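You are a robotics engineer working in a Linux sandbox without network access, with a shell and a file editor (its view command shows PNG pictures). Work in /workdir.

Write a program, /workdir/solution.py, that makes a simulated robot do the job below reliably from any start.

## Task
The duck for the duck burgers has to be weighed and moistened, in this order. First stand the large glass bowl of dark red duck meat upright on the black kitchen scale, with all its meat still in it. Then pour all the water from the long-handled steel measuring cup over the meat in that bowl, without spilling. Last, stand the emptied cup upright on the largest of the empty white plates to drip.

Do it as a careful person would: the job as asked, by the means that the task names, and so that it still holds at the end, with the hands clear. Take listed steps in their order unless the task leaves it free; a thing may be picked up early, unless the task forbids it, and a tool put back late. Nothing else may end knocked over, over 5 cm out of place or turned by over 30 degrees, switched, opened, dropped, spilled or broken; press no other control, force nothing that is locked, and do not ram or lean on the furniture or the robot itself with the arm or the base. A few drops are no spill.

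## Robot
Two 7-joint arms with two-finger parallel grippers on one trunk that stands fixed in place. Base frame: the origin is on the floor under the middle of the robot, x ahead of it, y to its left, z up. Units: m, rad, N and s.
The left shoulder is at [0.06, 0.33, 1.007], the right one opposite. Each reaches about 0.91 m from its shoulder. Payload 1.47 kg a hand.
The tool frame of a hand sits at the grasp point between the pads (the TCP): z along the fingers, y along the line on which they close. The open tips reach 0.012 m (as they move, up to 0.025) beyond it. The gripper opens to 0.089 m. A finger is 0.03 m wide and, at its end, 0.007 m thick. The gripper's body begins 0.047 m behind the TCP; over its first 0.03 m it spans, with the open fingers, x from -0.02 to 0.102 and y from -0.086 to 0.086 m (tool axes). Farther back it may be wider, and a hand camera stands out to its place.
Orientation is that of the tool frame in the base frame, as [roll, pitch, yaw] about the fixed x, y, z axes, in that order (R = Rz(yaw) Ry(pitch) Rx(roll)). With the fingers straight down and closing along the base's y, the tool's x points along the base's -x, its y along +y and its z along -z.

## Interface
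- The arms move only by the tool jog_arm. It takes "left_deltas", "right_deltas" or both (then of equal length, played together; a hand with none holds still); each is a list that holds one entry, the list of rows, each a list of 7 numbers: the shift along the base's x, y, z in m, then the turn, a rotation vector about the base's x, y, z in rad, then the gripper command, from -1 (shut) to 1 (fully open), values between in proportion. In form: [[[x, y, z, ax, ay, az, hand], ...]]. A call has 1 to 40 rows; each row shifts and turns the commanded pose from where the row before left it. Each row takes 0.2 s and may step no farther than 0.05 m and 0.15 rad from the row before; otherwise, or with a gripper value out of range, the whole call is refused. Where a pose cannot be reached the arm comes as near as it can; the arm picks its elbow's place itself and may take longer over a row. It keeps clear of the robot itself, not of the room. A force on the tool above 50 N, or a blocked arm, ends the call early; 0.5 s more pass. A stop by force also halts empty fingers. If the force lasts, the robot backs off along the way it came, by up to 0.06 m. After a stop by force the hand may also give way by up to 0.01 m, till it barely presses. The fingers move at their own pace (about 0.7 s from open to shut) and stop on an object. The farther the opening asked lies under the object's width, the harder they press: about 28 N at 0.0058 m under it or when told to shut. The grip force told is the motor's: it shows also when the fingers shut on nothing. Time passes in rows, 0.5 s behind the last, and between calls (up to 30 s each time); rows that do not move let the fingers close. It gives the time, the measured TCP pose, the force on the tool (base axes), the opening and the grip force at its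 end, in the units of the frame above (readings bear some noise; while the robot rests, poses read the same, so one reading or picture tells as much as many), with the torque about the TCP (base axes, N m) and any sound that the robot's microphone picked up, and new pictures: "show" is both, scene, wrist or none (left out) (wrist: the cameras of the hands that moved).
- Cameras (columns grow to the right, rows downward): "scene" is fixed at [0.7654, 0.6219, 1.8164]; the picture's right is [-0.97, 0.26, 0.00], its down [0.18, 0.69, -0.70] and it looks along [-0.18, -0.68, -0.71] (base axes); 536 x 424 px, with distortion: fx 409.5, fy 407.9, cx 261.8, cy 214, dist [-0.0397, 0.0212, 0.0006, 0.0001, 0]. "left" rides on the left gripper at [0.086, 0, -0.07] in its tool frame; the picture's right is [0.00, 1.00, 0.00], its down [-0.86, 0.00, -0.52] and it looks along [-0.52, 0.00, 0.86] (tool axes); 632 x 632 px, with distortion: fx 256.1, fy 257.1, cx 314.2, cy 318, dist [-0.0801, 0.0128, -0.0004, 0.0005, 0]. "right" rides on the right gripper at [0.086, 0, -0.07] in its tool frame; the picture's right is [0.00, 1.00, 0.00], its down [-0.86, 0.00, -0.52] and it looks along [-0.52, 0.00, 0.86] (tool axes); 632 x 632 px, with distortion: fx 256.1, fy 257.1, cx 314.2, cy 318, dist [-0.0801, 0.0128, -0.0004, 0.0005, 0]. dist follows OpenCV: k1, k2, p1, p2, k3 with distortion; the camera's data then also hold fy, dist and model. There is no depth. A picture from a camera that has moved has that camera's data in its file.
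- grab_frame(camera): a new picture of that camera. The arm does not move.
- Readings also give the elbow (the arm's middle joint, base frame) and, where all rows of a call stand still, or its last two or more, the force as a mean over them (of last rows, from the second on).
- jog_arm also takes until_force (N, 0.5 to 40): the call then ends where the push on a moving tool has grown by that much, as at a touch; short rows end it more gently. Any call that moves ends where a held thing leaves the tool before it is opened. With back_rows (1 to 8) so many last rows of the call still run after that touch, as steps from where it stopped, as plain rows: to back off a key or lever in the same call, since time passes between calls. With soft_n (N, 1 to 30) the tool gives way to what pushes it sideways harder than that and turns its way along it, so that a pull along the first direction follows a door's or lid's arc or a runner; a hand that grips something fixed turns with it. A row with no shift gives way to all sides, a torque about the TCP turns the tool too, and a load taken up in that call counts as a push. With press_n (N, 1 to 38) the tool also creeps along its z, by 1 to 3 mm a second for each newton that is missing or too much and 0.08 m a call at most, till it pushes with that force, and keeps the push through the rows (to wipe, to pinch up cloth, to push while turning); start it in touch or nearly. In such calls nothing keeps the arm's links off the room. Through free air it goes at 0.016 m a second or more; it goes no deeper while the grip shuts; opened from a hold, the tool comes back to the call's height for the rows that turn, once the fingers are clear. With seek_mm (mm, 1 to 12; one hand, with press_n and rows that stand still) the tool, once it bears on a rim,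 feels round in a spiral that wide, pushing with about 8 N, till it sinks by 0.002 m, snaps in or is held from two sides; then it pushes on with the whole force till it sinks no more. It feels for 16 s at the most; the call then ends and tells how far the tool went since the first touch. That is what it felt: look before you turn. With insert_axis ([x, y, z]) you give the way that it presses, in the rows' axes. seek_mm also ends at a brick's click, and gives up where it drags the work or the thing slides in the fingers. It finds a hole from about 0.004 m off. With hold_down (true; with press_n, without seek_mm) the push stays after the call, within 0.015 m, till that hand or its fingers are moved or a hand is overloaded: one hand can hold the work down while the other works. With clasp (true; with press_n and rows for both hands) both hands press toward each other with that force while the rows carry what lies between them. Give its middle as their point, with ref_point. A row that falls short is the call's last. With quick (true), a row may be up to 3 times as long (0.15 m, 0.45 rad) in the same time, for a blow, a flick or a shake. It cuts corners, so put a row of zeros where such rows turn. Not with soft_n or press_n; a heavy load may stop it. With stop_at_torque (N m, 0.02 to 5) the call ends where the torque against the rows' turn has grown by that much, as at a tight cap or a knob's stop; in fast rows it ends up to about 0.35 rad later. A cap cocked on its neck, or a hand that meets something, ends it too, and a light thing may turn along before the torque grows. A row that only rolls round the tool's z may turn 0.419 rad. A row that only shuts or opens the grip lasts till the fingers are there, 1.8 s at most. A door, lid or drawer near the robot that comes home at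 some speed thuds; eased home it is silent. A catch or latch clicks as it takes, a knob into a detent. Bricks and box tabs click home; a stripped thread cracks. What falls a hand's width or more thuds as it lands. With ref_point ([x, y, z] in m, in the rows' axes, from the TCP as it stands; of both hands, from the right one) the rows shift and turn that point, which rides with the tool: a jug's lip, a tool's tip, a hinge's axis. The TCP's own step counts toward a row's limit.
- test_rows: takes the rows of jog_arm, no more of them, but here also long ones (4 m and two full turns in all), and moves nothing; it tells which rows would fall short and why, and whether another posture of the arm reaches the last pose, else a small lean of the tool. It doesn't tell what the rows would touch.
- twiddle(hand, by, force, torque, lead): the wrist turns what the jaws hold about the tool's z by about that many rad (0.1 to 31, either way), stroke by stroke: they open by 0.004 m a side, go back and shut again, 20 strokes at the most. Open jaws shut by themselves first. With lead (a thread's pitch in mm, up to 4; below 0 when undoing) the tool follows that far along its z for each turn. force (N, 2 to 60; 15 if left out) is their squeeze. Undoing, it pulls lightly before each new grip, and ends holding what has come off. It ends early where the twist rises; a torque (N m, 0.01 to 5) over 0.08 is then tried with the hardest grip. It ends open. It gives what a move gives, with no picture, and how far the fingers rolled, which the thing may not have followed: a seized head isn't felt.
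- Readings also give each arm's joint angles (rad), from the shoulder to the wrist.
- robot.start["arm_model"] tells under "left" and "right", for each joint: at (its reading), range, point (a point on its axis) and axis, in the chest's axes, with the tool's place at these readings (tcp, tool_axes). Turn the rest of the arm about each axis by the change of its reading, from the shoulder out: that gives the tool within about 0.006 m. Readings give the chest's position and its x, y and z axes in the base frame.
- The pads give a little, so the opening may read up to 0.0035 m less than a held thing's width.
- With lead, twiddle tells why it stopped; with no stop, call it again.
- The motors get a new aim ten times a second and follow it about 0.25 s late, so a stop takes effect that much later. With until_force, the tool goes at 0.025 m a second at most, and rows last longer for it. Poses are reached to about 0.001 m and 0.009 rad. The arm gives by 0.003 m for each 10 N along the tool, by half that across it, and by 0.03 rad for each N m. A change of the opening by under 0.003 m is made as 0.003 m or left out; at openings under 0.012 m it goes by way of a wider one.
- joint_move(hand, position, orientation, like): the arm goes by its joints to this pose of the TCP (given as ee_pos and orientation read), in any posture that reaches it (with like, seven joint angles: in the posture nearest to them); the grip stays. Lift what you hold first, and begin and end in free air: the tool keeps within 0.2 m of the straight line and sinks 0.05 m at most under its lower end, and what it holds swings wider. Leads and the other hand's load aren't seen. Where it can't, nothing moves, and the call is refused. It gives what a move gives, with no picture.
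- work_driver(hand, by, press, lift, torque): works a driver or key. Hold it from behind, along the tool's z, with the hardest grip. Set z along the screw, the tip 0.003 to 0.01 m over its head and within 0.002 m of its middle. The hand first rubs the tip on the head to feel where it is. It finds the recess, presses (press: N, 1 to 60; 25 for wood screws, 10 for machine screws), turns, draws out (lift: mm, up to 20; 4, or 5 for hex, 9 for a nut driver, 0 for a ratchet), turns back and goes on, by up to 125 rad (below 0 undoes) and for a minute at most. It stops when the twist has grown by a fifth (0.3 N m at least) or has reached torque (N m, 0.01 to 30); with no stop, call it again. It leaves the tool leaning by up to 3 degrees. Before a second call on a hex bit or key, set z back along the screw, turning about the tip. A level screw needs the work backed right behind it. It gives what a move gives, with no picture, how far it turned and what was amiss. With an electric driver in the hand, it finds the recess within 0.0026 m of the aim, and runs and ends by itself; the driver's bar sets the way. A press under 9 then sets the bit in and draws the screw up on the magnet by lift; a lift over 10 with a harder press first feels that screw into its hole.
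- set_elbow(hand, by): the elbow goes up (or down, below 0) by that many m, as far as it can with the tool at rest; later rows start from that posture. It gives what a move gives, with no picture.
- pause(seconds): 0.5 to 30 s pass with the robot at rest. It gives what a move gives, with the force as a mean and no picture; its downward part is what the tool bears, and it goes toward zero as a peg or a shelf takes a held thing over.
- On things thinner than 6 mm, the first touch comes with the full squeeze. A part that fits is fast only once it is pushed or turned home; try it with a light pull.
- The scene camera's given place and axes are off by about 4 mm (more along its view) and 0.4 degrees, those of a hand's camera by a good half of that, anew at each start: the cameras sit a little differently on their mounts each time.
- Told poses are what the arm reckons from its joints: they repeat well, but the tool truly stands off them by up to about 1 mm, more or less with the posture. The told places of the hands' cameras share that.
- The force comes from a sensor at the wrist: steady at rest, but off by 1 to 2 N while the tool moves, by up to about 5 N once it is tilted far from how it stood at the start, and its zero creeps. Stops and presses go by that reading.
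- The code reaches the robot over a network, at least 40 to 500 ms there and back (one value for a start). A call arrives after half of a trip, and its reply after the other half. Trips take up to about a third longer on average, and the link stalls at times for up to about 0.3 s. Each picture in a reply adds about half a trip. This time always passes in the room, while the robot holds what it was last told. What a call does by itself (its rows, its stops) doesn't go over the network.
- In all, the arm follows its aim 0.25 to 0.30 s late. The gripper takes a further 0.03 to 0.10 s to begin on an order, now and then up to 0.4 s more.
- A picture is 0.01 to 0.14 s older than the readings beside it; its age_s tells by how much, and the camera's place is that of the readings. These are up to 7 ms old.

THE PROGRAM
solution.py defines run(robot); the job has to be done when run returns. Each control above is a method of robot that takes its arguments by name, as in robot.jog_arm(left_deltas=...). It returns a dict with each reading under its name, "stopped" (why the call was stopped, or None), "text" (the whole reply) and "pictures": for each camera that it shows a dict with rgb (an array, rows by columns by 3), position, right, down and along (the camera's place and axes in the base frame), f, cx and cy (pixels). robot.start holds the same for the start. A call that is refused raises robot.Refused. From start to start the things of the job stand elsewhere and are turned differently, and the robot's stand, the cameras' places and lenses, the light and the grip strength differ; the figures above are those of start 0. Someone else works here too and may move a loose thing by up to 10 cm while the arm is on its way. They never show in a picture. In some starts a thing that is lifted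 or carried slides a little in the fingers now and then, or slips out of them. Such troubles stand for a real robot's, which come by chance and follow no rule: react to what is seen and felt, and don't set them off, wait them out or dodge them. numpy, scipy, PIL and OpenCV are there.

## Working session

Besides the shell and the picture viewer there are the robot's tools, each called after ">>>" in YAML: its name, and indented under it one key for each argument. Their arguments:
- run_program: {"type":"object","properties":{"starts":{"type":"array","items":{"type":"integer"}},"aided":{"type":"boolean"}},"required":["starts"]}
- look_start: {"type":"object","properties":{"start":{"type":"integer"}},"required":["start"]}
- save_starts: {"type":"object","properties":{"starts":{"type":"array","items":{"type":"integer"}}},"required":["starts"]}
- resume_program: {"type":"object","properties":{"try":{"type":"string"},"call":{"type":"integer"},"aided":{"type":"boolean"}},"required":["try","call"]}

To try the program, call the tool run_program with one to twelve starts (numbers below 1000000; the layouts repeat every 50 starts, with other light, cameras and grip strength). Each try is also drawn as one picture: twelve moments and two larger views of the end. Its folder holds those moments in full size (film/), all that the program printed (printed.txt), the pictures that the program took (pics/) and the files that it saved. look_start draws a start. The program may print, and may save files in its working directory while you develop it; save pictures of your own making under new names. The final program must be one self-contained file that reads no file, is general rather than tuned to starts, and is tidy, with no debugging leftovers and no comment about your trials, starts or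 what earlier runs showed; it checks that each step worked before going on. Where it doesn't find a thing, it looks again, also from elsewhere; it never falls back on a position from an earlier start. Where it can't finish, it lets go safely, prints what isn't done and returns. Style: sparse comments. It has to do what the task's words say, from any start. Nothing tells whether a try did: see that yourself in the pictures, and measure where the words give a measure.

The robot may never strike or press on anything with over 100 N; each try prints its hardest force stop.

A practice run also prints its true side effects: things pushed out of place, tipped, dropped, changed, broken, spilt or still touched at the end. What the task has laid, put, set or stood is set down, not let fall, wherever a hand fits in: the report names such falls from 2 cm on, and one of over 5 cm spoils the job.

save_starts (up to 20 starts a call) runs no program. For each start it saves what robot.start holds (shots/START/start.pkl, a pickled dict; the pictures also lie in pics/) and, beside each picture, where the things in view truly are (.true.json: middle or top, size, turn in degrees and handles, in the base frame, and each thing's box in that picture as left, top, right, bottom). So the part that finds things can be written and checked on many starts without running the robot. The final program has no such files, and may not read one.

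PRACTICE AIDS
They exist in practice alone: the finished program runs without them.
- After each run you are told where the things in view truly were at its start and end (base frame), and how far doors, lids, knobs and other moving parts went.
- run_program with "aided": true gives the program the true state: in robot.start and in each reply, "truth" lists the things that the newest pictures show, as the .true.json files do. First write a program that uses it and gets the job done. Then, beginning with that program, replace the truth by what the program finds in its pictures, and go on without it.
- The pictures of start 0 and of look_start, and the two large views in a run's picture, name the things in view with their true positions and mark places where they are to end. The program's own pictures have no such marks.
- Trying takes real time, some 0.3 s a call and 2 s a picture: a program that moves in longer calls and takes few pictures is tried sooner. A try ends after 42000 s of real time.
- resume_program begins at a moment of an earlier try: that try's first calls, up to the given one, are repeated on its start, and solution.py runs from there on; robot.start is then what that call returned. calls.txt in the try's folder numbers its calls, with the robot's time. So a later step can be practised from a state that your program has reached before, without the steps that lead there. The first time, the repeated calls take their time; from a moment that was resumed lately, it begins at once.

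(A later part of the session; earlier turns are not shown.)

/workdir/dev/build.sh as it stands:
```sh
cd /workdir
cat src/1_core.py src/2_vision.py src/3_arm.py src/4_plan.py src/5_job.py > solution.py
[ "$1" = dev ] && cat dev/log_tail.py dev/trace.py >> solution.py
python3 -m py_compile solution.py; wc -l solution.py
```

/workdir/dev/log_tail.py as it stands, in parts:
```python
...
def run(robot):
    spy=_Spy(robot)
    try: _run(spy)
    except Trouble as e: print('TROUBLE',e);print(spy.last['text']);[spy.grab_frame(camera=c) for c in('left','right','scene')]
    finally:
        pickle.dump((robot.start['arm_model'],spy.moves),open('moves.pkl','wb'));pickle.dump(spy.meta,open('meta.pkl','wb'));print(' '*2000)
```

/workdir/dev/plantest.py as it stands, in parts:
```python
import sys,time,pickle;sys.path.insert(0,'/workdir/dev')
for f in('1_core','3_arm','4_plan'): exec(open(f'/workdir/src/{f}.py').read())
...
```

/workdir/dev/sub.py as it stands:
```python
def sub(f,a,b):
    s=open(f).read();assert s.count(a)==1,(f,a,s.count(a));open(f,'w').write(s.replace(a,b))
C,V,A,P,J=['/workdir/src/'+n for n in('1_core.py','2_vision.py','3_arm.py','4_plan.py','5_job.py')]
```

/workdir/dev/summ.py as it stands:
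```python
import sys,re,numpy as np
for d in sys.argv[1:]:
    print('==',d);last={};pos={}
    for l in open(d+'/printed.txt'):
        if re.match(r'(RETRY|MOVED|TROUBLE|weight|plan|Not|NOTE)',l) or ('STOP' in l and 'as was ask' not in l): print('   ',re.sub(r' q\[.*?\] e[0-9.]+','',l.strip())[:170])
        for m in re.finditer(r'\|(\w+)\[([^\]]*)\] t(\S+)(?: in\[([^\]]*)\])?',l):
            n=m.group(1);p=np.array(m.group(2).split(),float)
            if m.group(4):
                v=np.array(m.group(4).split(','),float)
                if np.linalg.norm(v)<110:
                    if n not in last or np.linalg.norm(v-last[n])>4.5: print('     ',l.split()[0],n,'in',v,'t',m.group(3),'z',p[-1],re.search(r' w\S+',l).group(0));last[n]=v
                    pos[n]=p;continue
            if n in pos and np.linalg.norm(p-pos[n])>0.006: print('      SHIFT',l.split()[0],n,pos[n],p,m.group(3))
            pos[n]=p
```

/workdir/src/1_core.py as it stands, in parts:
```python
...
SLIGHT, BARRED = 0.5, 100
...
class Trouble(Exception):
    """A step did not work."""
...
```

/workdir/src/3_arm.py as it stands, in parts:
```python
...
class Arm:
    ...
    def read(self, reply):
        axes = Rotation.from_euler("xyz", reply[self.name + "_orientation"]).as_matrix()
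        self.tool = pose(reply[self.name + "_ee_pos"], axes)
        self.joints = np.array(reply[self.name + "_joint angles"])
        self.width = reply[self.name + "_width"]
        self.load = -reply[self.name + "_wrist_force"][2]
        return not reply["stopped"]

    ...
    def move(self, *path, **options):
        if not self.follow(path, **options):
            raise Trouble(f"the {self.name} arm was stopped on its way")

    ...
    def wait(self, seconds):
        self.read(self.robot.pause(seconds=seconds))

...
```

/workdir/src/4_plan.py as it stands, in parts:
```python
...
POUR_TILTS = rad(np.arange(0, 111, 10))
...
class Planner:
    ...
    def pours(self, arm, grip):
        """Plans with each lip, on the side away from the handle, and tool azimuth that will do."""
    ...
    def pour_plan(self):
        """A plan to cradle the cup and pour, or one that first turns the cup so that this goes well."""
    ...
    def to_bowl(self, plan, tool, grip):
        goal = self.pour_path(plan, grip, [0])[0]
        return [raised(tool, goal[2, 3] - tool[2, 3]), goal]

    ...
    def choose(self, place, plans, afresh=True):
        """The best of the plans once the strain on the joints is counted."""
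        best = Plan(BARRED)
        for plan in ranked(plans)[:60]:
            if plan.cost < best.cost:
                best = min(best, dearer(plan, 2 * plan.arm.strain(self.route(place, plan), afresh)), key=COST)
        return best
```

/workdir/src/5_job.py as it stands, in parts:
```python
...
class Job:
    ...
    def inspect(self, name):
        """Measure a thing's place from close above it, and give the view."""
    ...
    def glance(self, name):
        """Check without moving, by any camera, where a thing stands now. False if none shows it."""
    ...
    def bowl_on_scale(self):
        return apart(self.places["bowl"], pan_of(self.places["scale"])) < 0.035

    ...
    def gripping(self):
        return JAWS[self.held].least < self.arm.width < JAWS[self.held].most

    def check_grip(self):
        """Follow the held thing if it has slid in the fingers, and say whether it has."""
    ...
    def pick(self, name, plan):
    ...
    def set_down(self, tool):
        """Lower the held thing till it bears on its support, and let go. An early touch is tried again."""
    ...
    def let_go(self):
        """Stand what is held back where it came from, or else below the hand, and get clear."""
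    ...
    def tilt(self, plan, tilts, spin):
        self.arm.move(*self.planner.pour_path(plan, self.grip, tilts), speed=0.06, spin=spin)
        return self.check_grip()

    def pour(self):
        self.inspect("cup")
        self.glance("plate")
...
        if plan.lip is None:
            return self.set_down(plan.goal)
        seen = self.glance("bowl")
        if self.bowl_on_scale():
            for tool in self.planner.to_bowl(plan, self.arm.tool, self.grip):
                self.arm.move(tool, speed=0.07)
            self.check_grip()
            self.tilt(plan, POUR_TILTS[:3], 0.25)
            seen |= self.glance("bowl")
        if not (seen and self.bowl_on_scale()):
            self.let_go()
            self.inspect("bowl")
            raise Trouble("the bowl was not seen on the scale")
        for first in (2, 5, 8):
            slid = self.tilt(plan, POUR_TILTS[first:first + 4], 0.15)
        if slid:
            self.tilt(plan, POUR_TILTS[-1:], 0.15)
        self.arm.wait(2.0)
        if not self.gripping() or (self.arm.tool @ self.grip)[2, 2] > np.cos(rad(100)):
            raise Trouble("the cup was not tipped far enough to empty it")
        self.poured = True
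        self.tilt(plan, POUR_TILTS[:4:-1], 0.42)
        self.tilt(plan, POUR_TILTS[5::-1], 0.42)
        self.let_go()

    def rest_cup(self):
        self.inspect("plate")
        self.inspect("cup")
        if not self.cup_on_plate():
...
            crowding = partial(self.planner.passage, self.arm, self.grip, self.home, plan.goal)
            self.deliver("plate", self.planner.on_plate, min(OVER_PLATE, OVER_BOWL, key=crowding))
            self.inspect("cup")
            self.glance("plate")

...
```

>>> run_program:
  starts: [0,7,8,21]
  aided: true

```text
start 0: the program crashed; ended at 232 s after 111 calls; force stops 0; side effects: none; picture: runs/024_start0/film.png
truly, at the start (base frame, m): large glass bowl middle [0.92, -0.269, 0.968], turned 90.0 degrees; kitchen scale pan top [0.617, 0.215, 0.948], turned 90.0 degrees; measuring cup middle [0.545, 0.024, 0.956], turned 83.0 degrees; side plate top [0.805, -0.01, 0.936], turned 70.0 degrees; tomato ketchup bottle flip lid middle [0.565, 0.39, 1.13], turned to -0.0 degrees (shut 0.0, open 150.0)
truly, at the end (base frame, m): large glass bowl middle [0.625, 0.221, 0.986], turned 148.0 degrees; kitchen scale pan top [0.617, 0.215, 0.948], turned 90.0 degrees; measuring cup middle [0.545, -0.056, 0.956], turned -85.0 degrees; side plate top [0.805, -0.01, 0.936], turned 70.0 degrees; tomato ketchup bottle flip lid middle [0.565, 0.39, 1.13], turned to -0.0 degrees (shut 0.0, open 150.0); glass herb bowl middle [0.635, -0.25, 0.958], turned 90.0 degrees; duck meat piece middle [0.613, 0.189, 0.99]; duck meat piece middle [0.63, 0.221, 0.966]; duck fat piece middle [0.742, -0.263, 0.967]; kitchen scale middle [0.635, 0.215, 0.939], turned 90.0 degrees; mild mustard bottle middle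 [0.56, 0.49, 1.022], turned 90.0 degrees; tomato ketchup bottle middle [0.565, 0.39, 1.028], turned 90.0 degrees; duck meat piece middle [0.646, 0.249, 0.99]; side plate middle [0.805, -0.01, 0.94], turned 70.0 degrees; small glass bowl middle [0.768, -0.27, 0.956], turned 90.0 degrees; duck fat piece middle [0.767, -0.268, 0.947]
truly, parts that move: tomato ketchup bottle flip lid turns from 0 (shut) to 150 (open) degrees: -0 at the start, -0 to -0 on the way, -0 at the end; scoop thumb lever turns from 0 (shut) to 12 (open) degrees: -0 at the start, -0 to -0 on the way, -0 at the end; kitchen scale tare button slides from 0 (shut) to 2 (open) mm: -0 at the start, -0 to -0 on the way, -0 at the end
                                                                                                                                                                                                                                                                                                                                                                                                                                                                                                                                                                                                                                                                                                                                                                                                                                                                                                                                                                                                                                                                                                                                                                                                                                                                                                                                                                                                                                                                                                                     
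Traceback (most recent call last):
  File "solution.py", line 1175, in run
    try: _run(spy)
         ~~~~^^^^^
  File "solution.py", line 1114, in run
    job.advance()
    ~~~~~~~~~~~^^
  File "solution.py", line 1184, in g
    try: r=f(self,*a,**k)
           ~^^^^^^^^^^^^^
  File "solution.py", line 1102, in advance
    step()
    ~~~~^^
  File "solution.py", line 1080, in rest_cup
    plan = self.pick("cup", self.planner.cup_plan(self.planner.on_plate))
                            ~~~~~~~~~~~~~~~~~~~~~^^^^^^^^^^^^^^^^^^^^^^^
  File "solution.py", line 702, in cup_plan
    onward, goal = aim(arm, grip) if cost < BARRED else (BARRED, None)
                   ~~~^^^^^^^^^^^
  File "solution.py", line 661, in on_plate
    return cheapest(options)
           ^^^^^^^^
NameError: name 'cheapest' is not defined

start 7: the program crashed; ended at 228 s after 113 calls; force stops 0; side effects: none; picture: runs/024_start7/film.png
truly, at the start (base frame, m): large glass bowl middle [0.92, -0.269, 0.968], turned 90.0 degrees; kitchen scale pan top [0.617, 0.215, 0.948], turned 90.0 degrees; measuring cup middle [0.555, -0.017, 0.956], turned 77.0 degrees; side plate top [0.852, -0.051, 0.936], turned -98.0 degrees; tomato ketchup bottle flip lid middle [0.565, 0.39, 1.13], turned to -0.0 degrees (shut 0.0, open 150.0)
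truly, at the end (base frame, m): large glass bowl middle [0.615, 0.217, 0.986], turned 135.0 degrees; kitchen scale pan top [0.617, 0.215, 0.948], turned 90.0 degrees; measuring cup middle [0.548, -0.099, 0.956], turned -82.0 degrees; side plate top [0.852, -0.051, 0.936], turned -98.0 degrees; glass herb bowl middle [0.635, -0.25, 0.958], turned 90.0 degrees; tomato ketchup bottle flip lid middle [0.565, 0.39, 1.13], turned to -0.0 degrees (shut 0.0, open 150.0); duck meat piece middle [0.59, 0.194, 0.991]; duck fat piece middle [0.742, -0.263, 0.967]; mild mustard bottle middle [0.56, 0.49, 1.022], turned 90.0 degrees; tomato ketchup bottle middle [0.565, 0.39, 1.028], turned 90.0 degrees; small glass bowl middle [0.768, -0.27, 0.956], turned 90.0 degrees; duck fat piece middle [0.767, -0.268, 0.947]; duck meat piece middle [0.614, 0.218, 0.966]; pepper mill middle [0.56, 0.67, 1.02], turned 90.0 degrees; salt shaker middle [0.56, 0.59, 0.974], turned 90.0 degrees; duck fat piece middle [0.794, -0.276, 0.962]
truly, parts that move: tomato ketchup bottle flip lid turns from 0 (shut) to 150 (open) degrees: -0 at the start, -0 to -0 on the way, -0 at the end; scoop thumb lever turns from 0 (shut) to 12 (open) degrees: -0 at the start, -0 to -0 on the way, -0 at the end; kitchen scale tare button slides from 0 (shut) to 2 (open) mm: -0 at the start, -0 to -0 on the way, -0 at the end
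                                                                                                                                                                                                                                                                                                                                                                                                                                                                                                                                                                                                                                                                                                                                                                                                                                                                                                                                                                                                                                                                                                                                                                                                                                                                                                                                                                                                                                                                                                                     
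Traceback (most recent call last):
  File "solution.py", line 1175, in run
    try: _run(spy)
         ~~~~^^^^^
  File "solution.py", line 1114, in run
    job.advance()
    ~~~~~~~~~~~^^
  File "solution.py", line 1184, in g
    try: r=f(self,*a,**k)
           ~^^^^^^^^^^^^^
  File "solution.py", line 1102, in advance
    step()
    ~~~~^^
  File "solution.py", line 1080, in rest_cup
    plan = self.pick("cup", self.planner.cup_plan(self.planner.on_plate))
                            ~~~~~~~~~~~~~~~~~~~~~^^^^^^^^^^^^^^^^^^^^^^^
  File "solution.py", line 702, in cup_plan
    onward, goal = aim(arm, grip) if cost < BARRED else (BARRED, None)
                   ~~~^^^^^^^^^^^
  File "solution.py", line 661, in on_plate
    return cheapest(options)
           ^^^^^^^^
NameError: name 'cheapest' is not defined

start 8: the program crashed; ended at 165 s after 87 calls; force stops 0; side effects: none; picture: runs/024_start8/film.png
truly, at the start (base frame, m): large glass bowl middle [0.941, -0.257, 0.968], turned -92.0 degrees; kitchen scale pan top [0.617, 0.215, 0.948], turned 90.0 degrees; measuring cup middle [0.572, -0.006, 0.956], turned -104.0 degrees; side plate top [0.85, 0.06, 0.936], turned 90.0 degrees; tomato ketchup bottle flip lid middle [0.565, 0.39, 1.13], turned to -0.0 degrees (shut 0.0, open 150.0); half burger wrapper middle [0.686, -0.729, 0.947], its own corners [[0.684, -0.714, 0.934], [0.694, -0.717, 0.936], [0.698, -0.761, 0.93], [0.692, -0.763, 0.93]], 39% lying open
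truly, at the end (base frame, m): large glass bowl middle [0.623, 0.218, 0.986], turned -58.0 degrees; kitchen scale pan top [0.617, 0.215, 0.948], turned 90.0 degrees; measuring cup middle [0.582, -0.007, 0.956], turned -96.0 degrees; side plate top [0.85, 0.06, 0.936], turned 90.0 degrees; duck meat piece middle [0.592, 0.203, 0.989]; tomato ketchup bottle flip lid middle [0.565, 0.39, 1.13], turned to -0.0 degrees (shut 0.0, open 150.0); duck meat piece middle [0.623, 0.218, 0.966]; glass herb bowl middle [0.635, -0.25, 0.958], turned 90.0 degrees; kitchen scale middle [0.635, 0.215, 0.939], turned 90.0 degrees; duck meat piece middle [0.652, 0.236, 0.991]; duck fat piece middle [0.742, -0.263, 0.967]; mild mustard bottle middle [0.56, 0.49, 1.022], turned 90.0 degrees; tomato ketchup bottle middle [0.565, 0.39, 1.028], turned 90.0 degrees; side plate middle [0.85, 0.06, 0.94], turned 90.0 degrees; small glass bowl middle [0.768, -0.27, 0.956], turned 90.0 degrees; kitchen scale tare button middle [0.721, 0.27, 0.949], slid to -0.0 (shut 0.0, open 0.002)
truly, parts that move: tomato ketchup bottle flip lid turns from 0 (shut) to 150 (open) degrees: -0 at the start, -0 to -0 on the way, -0 at the end; scoop thumb lever turns from 0 (shut) to 12 (open) degrees: -0 at the start, -0 to -0 on the way, -0 at the end; kitchen scale tare button slides from 0 (shut) to 2 (open) mm: -0 at the start, -0 to -0 on the way, -0 at the end
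                                                                                                                                                                                                                                                                                                                                                                                                                                                                                                                                                                                                                                                                                                                                                                                                                                                                                                                                                                                                                                                                                                                                                                                                                                                                                                                                                                                                                                                                                                                     
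Traceback (most recent call last):
  File "solution.py", line 1175, in run
    try: _run(spy)
         ~~~~^^^^^
  File "solution.py", line 1114, in run
    job.advance()
    ~~~~~~~~~~~^^
  File "solution.py", line 1184, in g
    try: r=f(self,*a,**k)
           ~^^^^^^^^^^^^^
  File "solution.py", line 1102, in advance
    step()
    ~~~~^^
  File "solution.py", line 1080, in rest_cup
    plan = self.pick("cup", self.planner.cup_plan(self.planner.on_plate))
                            ~~~~~~~~~~~~~~~~~~~~~^^^^^^^^^^^^^^^^^^^^^^^
  File "solution.py", line 702, in cup_plan
    onward, goal = aim(arm, grip) if cost < BARRED else (BARRED, None)
                   ~~~^^^^^^^^^^^
  File "solution.py", line 661, in on_plate
    return cheapest(options)
           ^^^^^^^^
NameError: name 'cheapest' is not defined

start 21: the program crashed; ended at 230 s after 106 calls; force stops 0; side effects: none; picture: runs/024_start21/film.png
truly, at the start (base frame, m): large glass bowl middle [0.937, -0.258, 0.968], turned -96.0 degrees; kitchen scale pan top [0.617, 0.165, 0.948], turned 90.0 degrees; measuring cup middle [0.608, -0.157, 0.956], turned -178.0 degrees; side plate top [0.85, 0.01, 0.936], turned 90.0 degrees; tomato ketchup bottle flip lid middle [0.565, 0.34, 1.13], turned to -0.0 degrees (shut 0.0, open 150.0); tomato ketchup bottle middle [0.565, 0.34, 1.028], turned 90.0 degrees; kitchen scale middle [0.635, 0.165, 0.939], turned 90.0 degrees; glass herb bowl middle [0.635, -0.3, 0.958], turned 90.0 degrees; mild mustard bottle middle [0.56, 0.44, 1.022], turned 90.0 degrees
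truly, at the end (base frame, m): large glass bowl middle [0.618, 0.167, 0.986], turned -58.0 degrees; kitchen scale pan top [0.617, 0.165, 0.948], turned 90.0 degrees; measuring cup middle [0.619, -0.185, 0.956], turned -132.0 degrees; side plate top [0.85, 0.01, 0.936], turned 90.0 degrees; glass herb bowl middle [0.635, -0.3, 0.958], turned 90.0 degrees; duck fat piece middle [0.742, -0.312, 0.967]; tomato ketchup bottle flip lid middle [0.565, 0.34, 1.13], turned to -0.0 degrees (shut 0.0, open 150.0); small glass bowl middle [0.768, -0.32, 0.956], turned 90.0 degrees; duck fat piece middle [0.767, -0.318, 0.947]; duck fat piece middle [0.794, -0.326, 0.962]; duck meat piece middle [0.588, 0.15, 0.989]; scoop thumb lever middle [0.744, -0.418, 0.949], turned to -0.0 degrees (shut 0.0, open 12.0); mild mustard bottle middle [0.56, 0.44, 1.022], turned 90.0 degrees; duck meat piece middle [0.619, 0.166, 0.966]; pepper mill middle [0.56, 0.62, 1.02], turned 90.0 degrees; portion scoop middle [0.779, -0.444, 0.942], turned 97.0 degrees
truly, parts that move: tomato ketchup bottle flip lid turns from 0 (shut) to 150 (open) degrees: -0 at the start, -0 to -0 on the way, -0 at the end; scoop thumb lever turns from 0 (shut) to 12 (open) degrees: -0 at the start, -0 to -0 on the way, -0 at the end; kitchen scale tare button slides from 0 (shut) to 2 (open) mm: -0 at the start, -0 to -0 on the way, -0 at the end
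                                                                                                                                                                                                                                                                                                                                                                                                                                                                                                                                                                                                                                                                                                                                                                                                                                                                                                                                                                                                                                                                                                                                                                                                                                                                                                                                                                                                                                                                                                                     
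Traceback (most recent call last):
  File "solution.py", line 1175, in run
    try: _run(spy)
         ~~~~^^^^^
  File "solution.py", line 1114, in run
    job.advance()
    ~~~~~~~~~~~^^
  File "solution.py", line 1184, in g
    try: r=f(self,*a,**k)
           ~^^^^^^^^^^^^^
  File "solution.py", line 1102, in advance
    step()
    ~~~~^^
  File "solution.py", line 1080, in rest_cup
    plan = self.pick("cup", self.planner.cup_plan(self.planner.on_plate))
                            ~~~~~~~~~~~~~~~~~~~~~^^^^^^^^^^^^^^^^^^^^^^^
  File "solution.py", line 702, in cup_plan
    onward, goal = aim(arm, grip) if cost < BARRED else (BARRED, None)
                   ~~~^^^^^^^^^^^
  File "solution.py", line 661, in on_plate
    return cheapest(options)
           ^^^^^^^^
NameError: name 'cheapest' is not defined
```

```bash
cd /workdir && sed -i 's/return cheapest(options)/return min(options, key=COST)/' src/4_plan.py && cat > dev/lint.py <<'EOF'
import ast,builtins,re,sys
src=''.join(open(f'/workdir/src/{f}.py').read() for f in('1_core','2_vision','3_arm','4_plan','5_job'))
t=ast.parse(src);defined=set(dir(builtins));used=set();attrs=set();meths=set()
for n in ast.walk(t):
    if isinstance(n,(ast.FunctionDef,ast.ClassDef)): defined.add(n.name);meths.add(n.name)
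    elif isinstance(n,ast.arg): defined.add(n.arg)
    elif isinstance(n,ast.alias): defined.add(n.asname or n.name)
    elif isinstance(n,ast.ExceptHandler) and n.name: defined.add(n.name)
    elif isinstance(n,ast.Name): (used if isinstance(n.ctx,ast.Load) else defined).add(n.id)
    elif isinstance(n,ast.Attribute):
        (attrs if isinstance(n.ctx,ast.Load) else meths).add(n.attr)
print('undefined',used-defined,'| unused',defined-used-attrs-set(dir(builtins))-{'run','_','__init__'})
print('bad attr',{m for m in re.findall(r'\b(?:self|planner|arm|job)\.(\w+)',src) if m not in meths},'| long',[i+1 for i,l in enumerate(src.split('\n')) if len(l)>118])
EOF
echo 'python3 dev/lint.py' >> dev/build.sh; sh dev/build.sh dev; python3 dev/summ.py runs/024_*; sed -i "s/print(' '\*2000)/print(' '*1500)/" dev/log_tail.py
```

```text
1204 solution.py
undefined set() | unused set()
bad attr set() | long []
== runs/024_start0
    plan bowl right c1.5 az-8 lean54 z0.991 h8 >44
      43.6 bowl in [-36.  54.  33.] t 1 z 0.968  w0.0087
      48.8 bowl in [-37.  55.  42.] t 2 z 1.047  w0.0076
    plan cup right c4.4 az121 lean5 z0.960 h-39 >-51
      110.2 cup in [32. 27.  7.] t 0 z 0.976  w0.0791
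    plan cup right c2.3 az-1 lean66 z0.954 h-90 lip165 to14
      162.0 cup in [ 5. 42.  3.] t 1 z 0.957  w0.0773
== runs/024_start21
    plan bowl right c1.7 az3 lean54 z0.991 h-3 >42
      46.8 bowl in [-37. -54.  33.] t 1 z 0.968  w0.009
    plan cup right c6.3 az-12 lean5 z0.960 h-167 >35
      111.2 cup in [-40.   9.   0.] t 0 z 0.956  w0.0797
    plan cup right c1.7 az-38 lean66 z0.954 h-90 lip152 to27
      158.5 cup in [ 5. 43.  6.] t 0 z 0.956  w0.0771
      164.3 cup in [-1. 42.  3.] t 17 z 1.087  w0.0781
    NOTE slid
      185.0 cup in [ 5. 40. -1.] t 79 z 1.129  w0.0752
      SHIFT 218.0 cup [ 0.616 -0.182  0.967] [ 0.618 -0.185  0.956] 0
== runs/024_start7
    plan bowl right c1.6 az8 lean54 z0.991 h-8 >44
      42.3 bowl in [-36. -56.  33.] t 1 z 0.969  w0.0084
      51.9 bowl in [-42. -55.  36.] t 2 z 1.048  w0.0068
    plan cup right c4.4 az115 lean5 z0.960 h-39 >-57
      104.6 cup in [32. 25.  8.] t 0 z 0.956  w0.0792
      115.0 cup in [33. 21. 10.] t 2 z 0.974  w0.0784
    plan cup right c2.1 az4 lean66 z0.954 h-90 lip165 to14
      154.6 cup in [ 4. 42.  5.] t 1 z 0.957  w0.0772
      159.8 cup in [ 0. 43.  2.] t 18 z 1.09  w0.078
    NOTE slid
== runs/024_start8
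    plan bowl right c2.3 az8 lean54 z0.991 h-8 >44
      45.0 bowl in [-37. -55.  33.] t 1 z 0.969  w0.0093
    plan cup right c1.7 az-15 lean66 z0.954 h-90 lip152 to29
      99.9 cup in [ 4. 42.  5.] t 0 z 0.957  w0.0772
    NOTE slid
      140.8 cup in [ 9. 42.  8.] t 1 z 1.094  w0.0763
```

View /workdir/runs/024_start7/film.png

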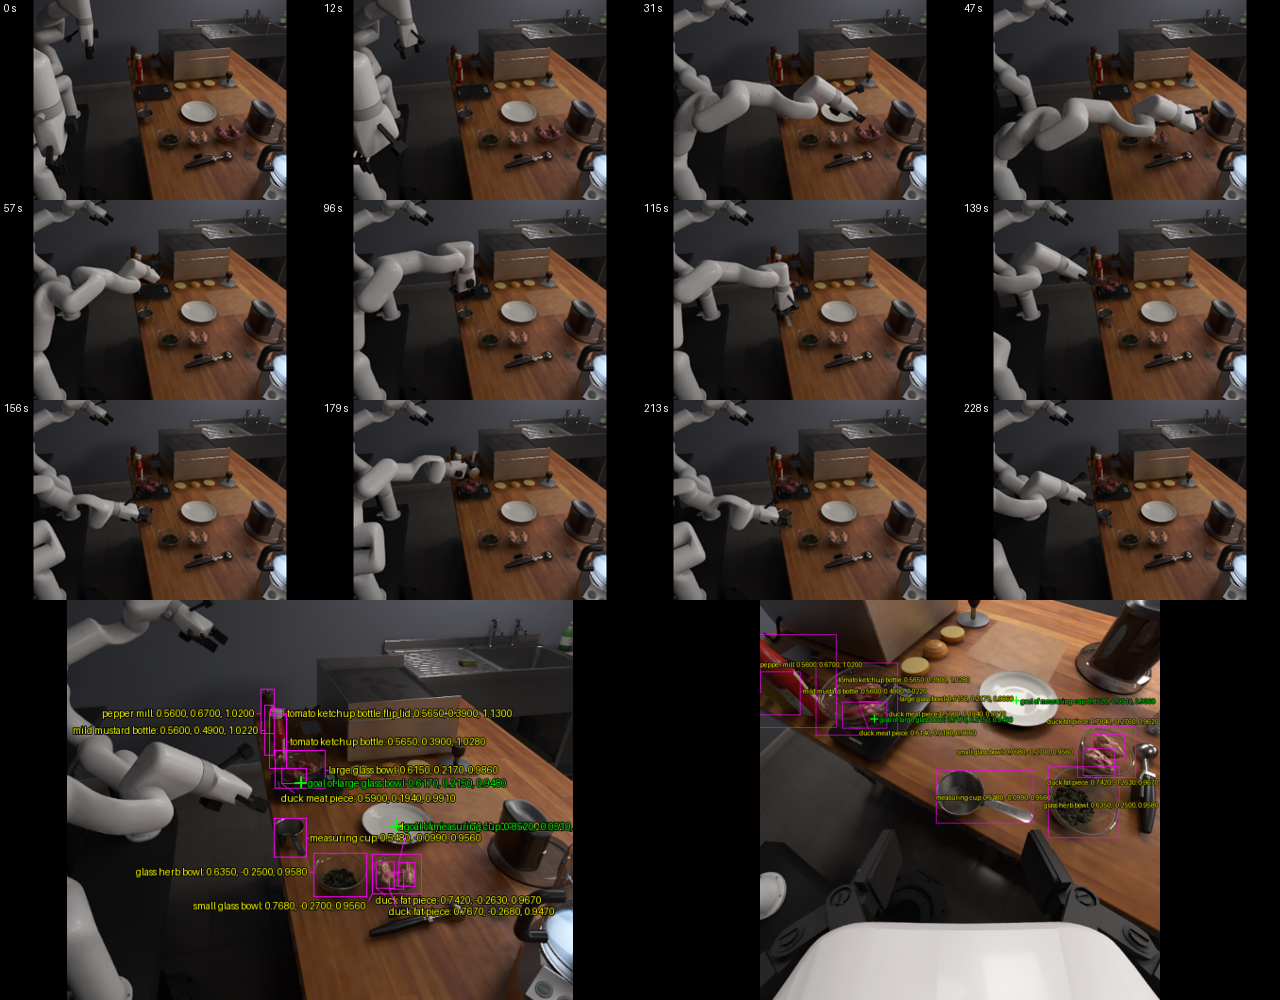

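```bash
cd /workdir && for s in 21 8; do echo == $s; awk '/^plan cup.*lip/{f=1} f' runs/024_start$s/printed.txt | grep -v '^  pic' | sed -E 's/ e1\.[0-9]+//; s/ g[0-9.]+//' | cut -c1-190 | head -34; done
```

```text
== 21
plan cup right c1.7 az-38 lean66 z0.954 h-90 lip152 to27
  158.5 jog_a r p[0.641 -0.15 0.954] q[1.5 0.6 -1.1 2.0 -1.0 0.7 2.0] w0.0771 f[0.1 0.6 0.0] |cup[0.621 -0.188 0.956] t0 in[5, 43, 6]
  160.2 jog_a r p[0.641 -0.15 0.975] q[1.5 0.6 -1.1 2.0 -1.0 0.7 2.0] w0.0771 f[0.3 0.3 -2.4] |cup[0.621 -0.188 0.976] t0 in[4, 42, 6]
  inhand cup 3mm 3deg
  see bowl 0.00 [0.456, 0.005, 0.938] yaw0 err[-162, -162] MISS
  see bowl 0.78 [0.624, 0.168, 0.938] yaw0 err[6, 1]
  164.3 jog_a r p[0.641 -0.151 1.089] q[1.6 0.4 -1.1 1.9 -1.0 0.9 1.8] w0.0781 f[-0.2 0.0 -2.3] |cup[0.617 -0.185 1.087] t17 in[-1, 42, 3]
  169.2 jog_a r p[0.612 0.126 1.089] q[1.3 0.4 -0.9 1.7 -1.2 -0.1 1.5] w0.0768 f[0.3 0.1 -2.1] |cup[0.631 0.09 1.09] t18 in[1, 41, 1]
  inhand cup 4mm 17deg
NOTE slid
  173.3 jog_a r p[0.616 0.118 1.077] q[1.6 1.1 -1.6 1.8 -0.9 -0.7 1.6] w0.0768 f[0.3 0.6 -1.8] |cup[0.637 0.085 1.09] t20 in[1, 41, 0]
  inhand cup 1mm 0deg
  see bowl 0.40 [0.622, 0.182, 0.939] yaw0 err[4, 15] MISS
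  see bowl 0.79 [0.623, 0.168, 0.938] yaw0 err[5, 1]
  179.6 jog_a r p[0.625 0.116 1.083] q[1.5 1.0 -1.6 1.4 -1.4 -0.7 1.6] w0.0768 f[0.4 0.0 -1.1] |cup[0.65 0.099 1.111] t50 in[1, 41, 0]
  inhand cup 1mm 1deg
  185.0 jog_a r p[0.634 0.132 1.093] q[1.3 1.1 -1.6 1.1 -1.6 -0.8 1.3] w0.0752 f[0.2 0.3 -1.2] |cup[0.651 0.139 1.129] t79 in[5, 40, -1]
  inhand cup 3mm 0deg
  190.3 jog_a r p[0.626 0.154 1.096] q[1.4 1.1 -1.7 1.2 -1.5 -0.7 0.6] w0.0752 f[0.5 0.4 -0.9] |cup[0.627 0.179 1.127] t109 in[6, 40, -1]
  inhand cup 4mm 0deg
  193.3 pause r p[0.626 0.154 1.095] q[1.4 1.1 -1.7 1.2 -1.5 -0.7 0.6] w0.0752 f[0.3 0.5 -0.9]
  197.2 jog_a r p[0.626 0.117 1.082] q[1.5 1.1 -1.6 1.4 -1.4 -0.7 1.6] w0.0752 f[0.2 0.3 -1.2] |cup[0.648 0.102 1.113] t50 in[4, 40, -1]
  inhand cup 3mm 1deg
  200.7 jog_a r p[0.613 0.125 1.106] q[1.7 1.2 -1.6 1.9 -0.5 -0.7 1.6] w0.0752 f[0.0 0.4 -1.1] |cup[0.63 0.088 1.11] t1 in[4, 41, -2]
  inhand cup 3mm 0deg
  202.8 pause r p[0.613 0.125 1.106] q[1.7 1.2 -1.6 1.9 -0.5 -0.7 1.6] w0.0752 f[0.1 0.4 -1.2]
  204.6 jog_a r p[0.613 0.125 1.107] q[1.2 0.4 -0.7 1.7 -1.2 -0.0 1.4] w0.0752 f[0.3 0.0 -0.7] |cup[0.631 0.089 1.111] t17 in[4, 41, -1]
  209.0 jog_a r p[0.642 -0.15 1.106] q[1.4 0.2 -0.9 1.8 -1.1 1.0 1.8] w0.0752 f[0.1 0.1 -0.9] |cup[0.617 -0.181 1.111] t17 in[4, 40, -2]
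  212.1 jog_a r p[0.641 -0.15 0.984] q[1.4 0.4 -0.9 2.0 -1.1 0.8 2.0] w0.0752 f[0.0 0.0 -1.2] |cup[0.616 -0.182 0.989] t17 in[5, 41, -2]
  213.2 pause r p[0.641 -0.15 0.984] q[1.4 0.4 -0.9 2.0 -1.1 0.8 2.0] w0.0752 f[0.0 0.0 -1.1]
  216.5 jog_a r p[0.642 -0.149 0.962] q[1.3 0.5 -0.9 2.0 -1.2 0.8 2.1] w0.0752 f[-0.1 0.1 0.2] |cup[0.616 -0.182 0.967] t17 in[5, 41, -2] STOP stopped in row 13 (right hand): the force on th
  218.0 jog_a r p[0.642 -0.15 0.962] q[1.3 0.5 -0.9 2.0 -1.2 0.8 2.1] w0.089 f[0.1 0.3 -0.6] |cup[0.618 -0.185 0.956] t0
  219.6 jog_a r p[0.641 -0.15 0.955] q[1.3 0.5 -0.9 2.0 -1.1 0.8 2.1] w0.089 f[0.1 0.1 -0.5] |cup[0.619 -0.185 0.956] t0
  222.3 jog_a r p[0.598 -0.116 1.009] q[1.5 0.3 -0.9 2.0 -1.1 1.0 2.0] w0.089 f[0.3 0.3 -0.5]
== 8
plan cup right c1.7 az-15 lean66 z0.954 h-90 lip152 to29
  99.9 jog_a r p[0.577 0.036 0.955] q[1.3 0.4 -0.5 1.9 -1.3 0.8 2.1] w0.0772 f[-0.9 2.7 2.4] |cup[0.572 -0.006 0.957] t0 in[4, 42, 5]
  101.5 jog_a r p[0.578 0.036 0.974] q[1.3 0.4 -0.5 1.9 -1.3 0.8 2.1] w0.0772 f[-0.6 2.2 0.7] |cup[0.573 -0.006 0.976] t0 in[4, 42, 5]
  inhand cup 5mm 3deg
  see bowl 0.19 [0.687, 0.085, 0.953] yaw0 err[64, -133] MISS
  see bowl 0.83 [0.627, 0.219, 0.938] yaw0 err[4, 1]
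  105.5 jog_a r p[0.578 0.036 1.09] q[1.3 0.2 -0.5 1.8 -1.2 1.0 1.8] w0.0772 f[-0.7 2.8 0.7] |cup[0.573 -0.006 1.092] t0 in[4, 42, 5]
  108.5 jog_a r p[0.622 0.179 1.089] q[1.0 0.5 -0.4 1.5 -1.2 0.1 1.4] w0.0772 f[-0.4 1.1 1.1] |cup[0.648 0.146 1.091] t0 in[5, 42, 5]
  inhand cup 6mm 2deg
  111.4 jog_a r p[0.63 0.172 1.081] q[0.7 0.5 0.0 1.6 -0.9 0.2 0.6] w0.0772 f[-0.7 0.9 0.8] |cup[0.661 0.146 1.094] t20 in[4, 42, 5]
  inhand cup 6mm 0deg
  see bowl 0.55 [0.625, 0.229, 0.944] yaw0 err[2, 11] MISS
  see bowl 0.83 [0.627, 0.219, 0.938] yaw0 err[4, 1]
  117.9 jog_a r p[0.647 0.178 1.077] q[0.5 0.5 0.2 1.4 -0.8 0.4 -0.2] w0.0772 f[-0.6 0.3 0.8] |cup[0.679 0.175 1.104] t50 in[5, 42, 5]
  inhand cup 6mm 1deg
  123.3 jog_a r p[0.649 0.196 1.094] q[0.6 0.6 0.2 1.4 -1.1 0.3 -0.6] w0.0772 f[-0.8 0.9 1.6] |cup[0.668 0.214 1.128] t81 in[5, 43, 5]
  inhand cup 5mm 2deg
  128.4 jog_a r p[0.633 0.212 1.101] q[0.8 0.6 -0.0 1.4 -1.8 0.2 -0.2] w0.0772 f[-0.9 0.8 2.7] |cup[0.633 0.242 1.132] t111 in[5, 43, 5]
  inhand cup 5mm 1deg
  131.3 pause r p[0.633 0.212 1.101] q[0.8 0.6 -0.0 1.4 -1.8 0.2 -0.2] w0.0772 f[-1.0 1.0 2.6]
  135.1 jog_a r p[0.646 0.178 1.078] q[0.5 0.5 0.2 1.4 -0.8 0.3 -0.2] w0.0772 f[-0.7 0.6 1.6] |cup[0.679 0.175 1.105] t50 in[5, 42, 6]
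  inhand cup 6mm 1deg
  138.9 jog_a r p[0.622 0.178 1.089] q[1.0 0.5 -0.4 1.6 -1.2 0.0 1.4] w0.0763 f[-0.9 0.5 2.1] |cup[0.651 0.147 1.094] t1 in[8, 42, 7]
  inhand cup 9mm 2deg
NOTE slid
  140.8 pause r p[0.622 0.178 1.089] q[1.0 0.5 -0.4 1.6 -1.2 0.0 1.4] w0.0763 f[-0.9 0.5 2.1] |cup[0.652 0.147 1.094] t1 in[9, 42, 8]
  142.0 jog_a r p[0.622 0.178 1.094] q[1.0 0.5 -0.4 1.6 -1.1 0.0 1.4] w0.0763 f[-0.5 1.0 1.8] |cup[0.652 0.147 1.099] t1 in[9, 42, 8]
  143.2 jog_a r p[0.622 0.178 1.095] q[1.0 0.5 -0.4 1.6 -1.1 0.0 1.4] w0.0763 f[-0.5 1.0 2.0]
  146.0 jog_a r p[0.577 0.036 1.095] q[1.4 0.2 -0.6 1.8 -1.2 0.9 1.8] w0.0763 f[-0.4 2.9 1.6] |cup[0.576 -0.007 1.099] t1 in[8, 42, 8]
  148.8 jog_a r p[0.578 0.036 0.985] q[1.4 0.4 -0.6 1.9 -1.3 0.8 2.1] w0.0756 f[-0.7 2.9 1.6] |cup[0.581 -0.008 0.99] t1 in[10, 41, 11]
  149.9 pause r p[0.578 0.036 0.985] q[1.4 0.4 -0.6 1.9 -1.3 0.8 2.1] w0.0756 f[-0.6 3.0 1.6]
  154.2 jog_a r p[0.578 0.036 0.951] q[1.4 0.5 -0.6 1.9 -1.3 0.8 2.1] w0.0756 f[-0.4 2.3 3.1] |cup[0.581 -0.008 0.956] t2 in[11, 42, 11] STOP stopped in row 18 (right hand): the force on the
  155.6 jog_a r p[0.578 0.036 0.951] q[1.4 0.5 -0.6 1.9 -1.3 0.8 2.1] w0.0883 f[-0.5 2.6 2.7] |cup[0.582 -0.007 0.956] t0
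  158.2 jog_a r p[0.525 0.051 1.005] q[1.5 0.3 -0.5 2.0 -1.3 1.0 2.1] w0.0883 f[-0.5 2.3 2.4]
```

```bash
cd /workdir && python3 - <<'EOF'
import sys;sys.path.insert(0,'/workdir/dev')
from sub import *
s=open(J).read()
a=s.index('    def pour(self)');b=s.index('    def rest_cup(')
s=s[:a]+'''    def bring_to_bowl(self, plan):
        """Hold the cup over the bowl, tipped a little, and give the plan for the grip as it now is."""
        arm, planner = self.arm, self.planner
        for tool in planner.to_bowl(plan, arm.tool, self.grip):
            arm.move(tool, speed=0.07)
        if self.check_grip():
            plan = planner.choose(arm.tool @ self.grip, planner.pours(arm, self.grip), afresh=False)
        if plan.cost >= BARRED:
            raise Trouble("the cup has slid too far to pour from")
        self.tilt(plan, POUR_TILTS[:3], 0.25)
        return plan

    def tip_out(self, plan):
        for first in (2, 5, 8):
            slid = self.tilt(plan, POUR_TILTS[first:first + 4], 0.15)
        if slid:
            self.tilt(plan, POUR_TILTS[-1:], 0.15)
        self.arm.wait(2.0)
        if not self.gripping() or (self.arm.tool @ self.grip)[2, 2] > np.cos(rad(100)):
            raise Trouble("the cup was not tipped far enough to empty it")
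        self.poured = True
        self.tilt(plan, POUR_TILTS[:4:-1], 0.42)
        self.tilt(plan, POUR_TILTS[5::-1], 0.42)

    def pour(self):
        self.inspect("cup")
        self.glance("plate")
        plan = self.pick("cup", self.planner.pour_plan())
        if plan.lip is None:
            return self.set_down(plan.goal)
        seen = self.glance("bowl")
        if self.bowl_on_scale():
            plan = self.bring_to_bowl(plan)
            seen |= self.glance("bowl")
        if not (seen and self.bowl_on_scale()):
            self.let_go()
            self.inspect("bowl")
            raise Trouble("the bowl was not seen on the scale")
        self.tip_out(plan)
        self.let_go()

'''+s[b:]
open(J,'w').write(s)
EOF
sh dev/build.sh dev
```

```text
1216 solution.py
undefined set() | unused set()
bad attr set() | long []
```

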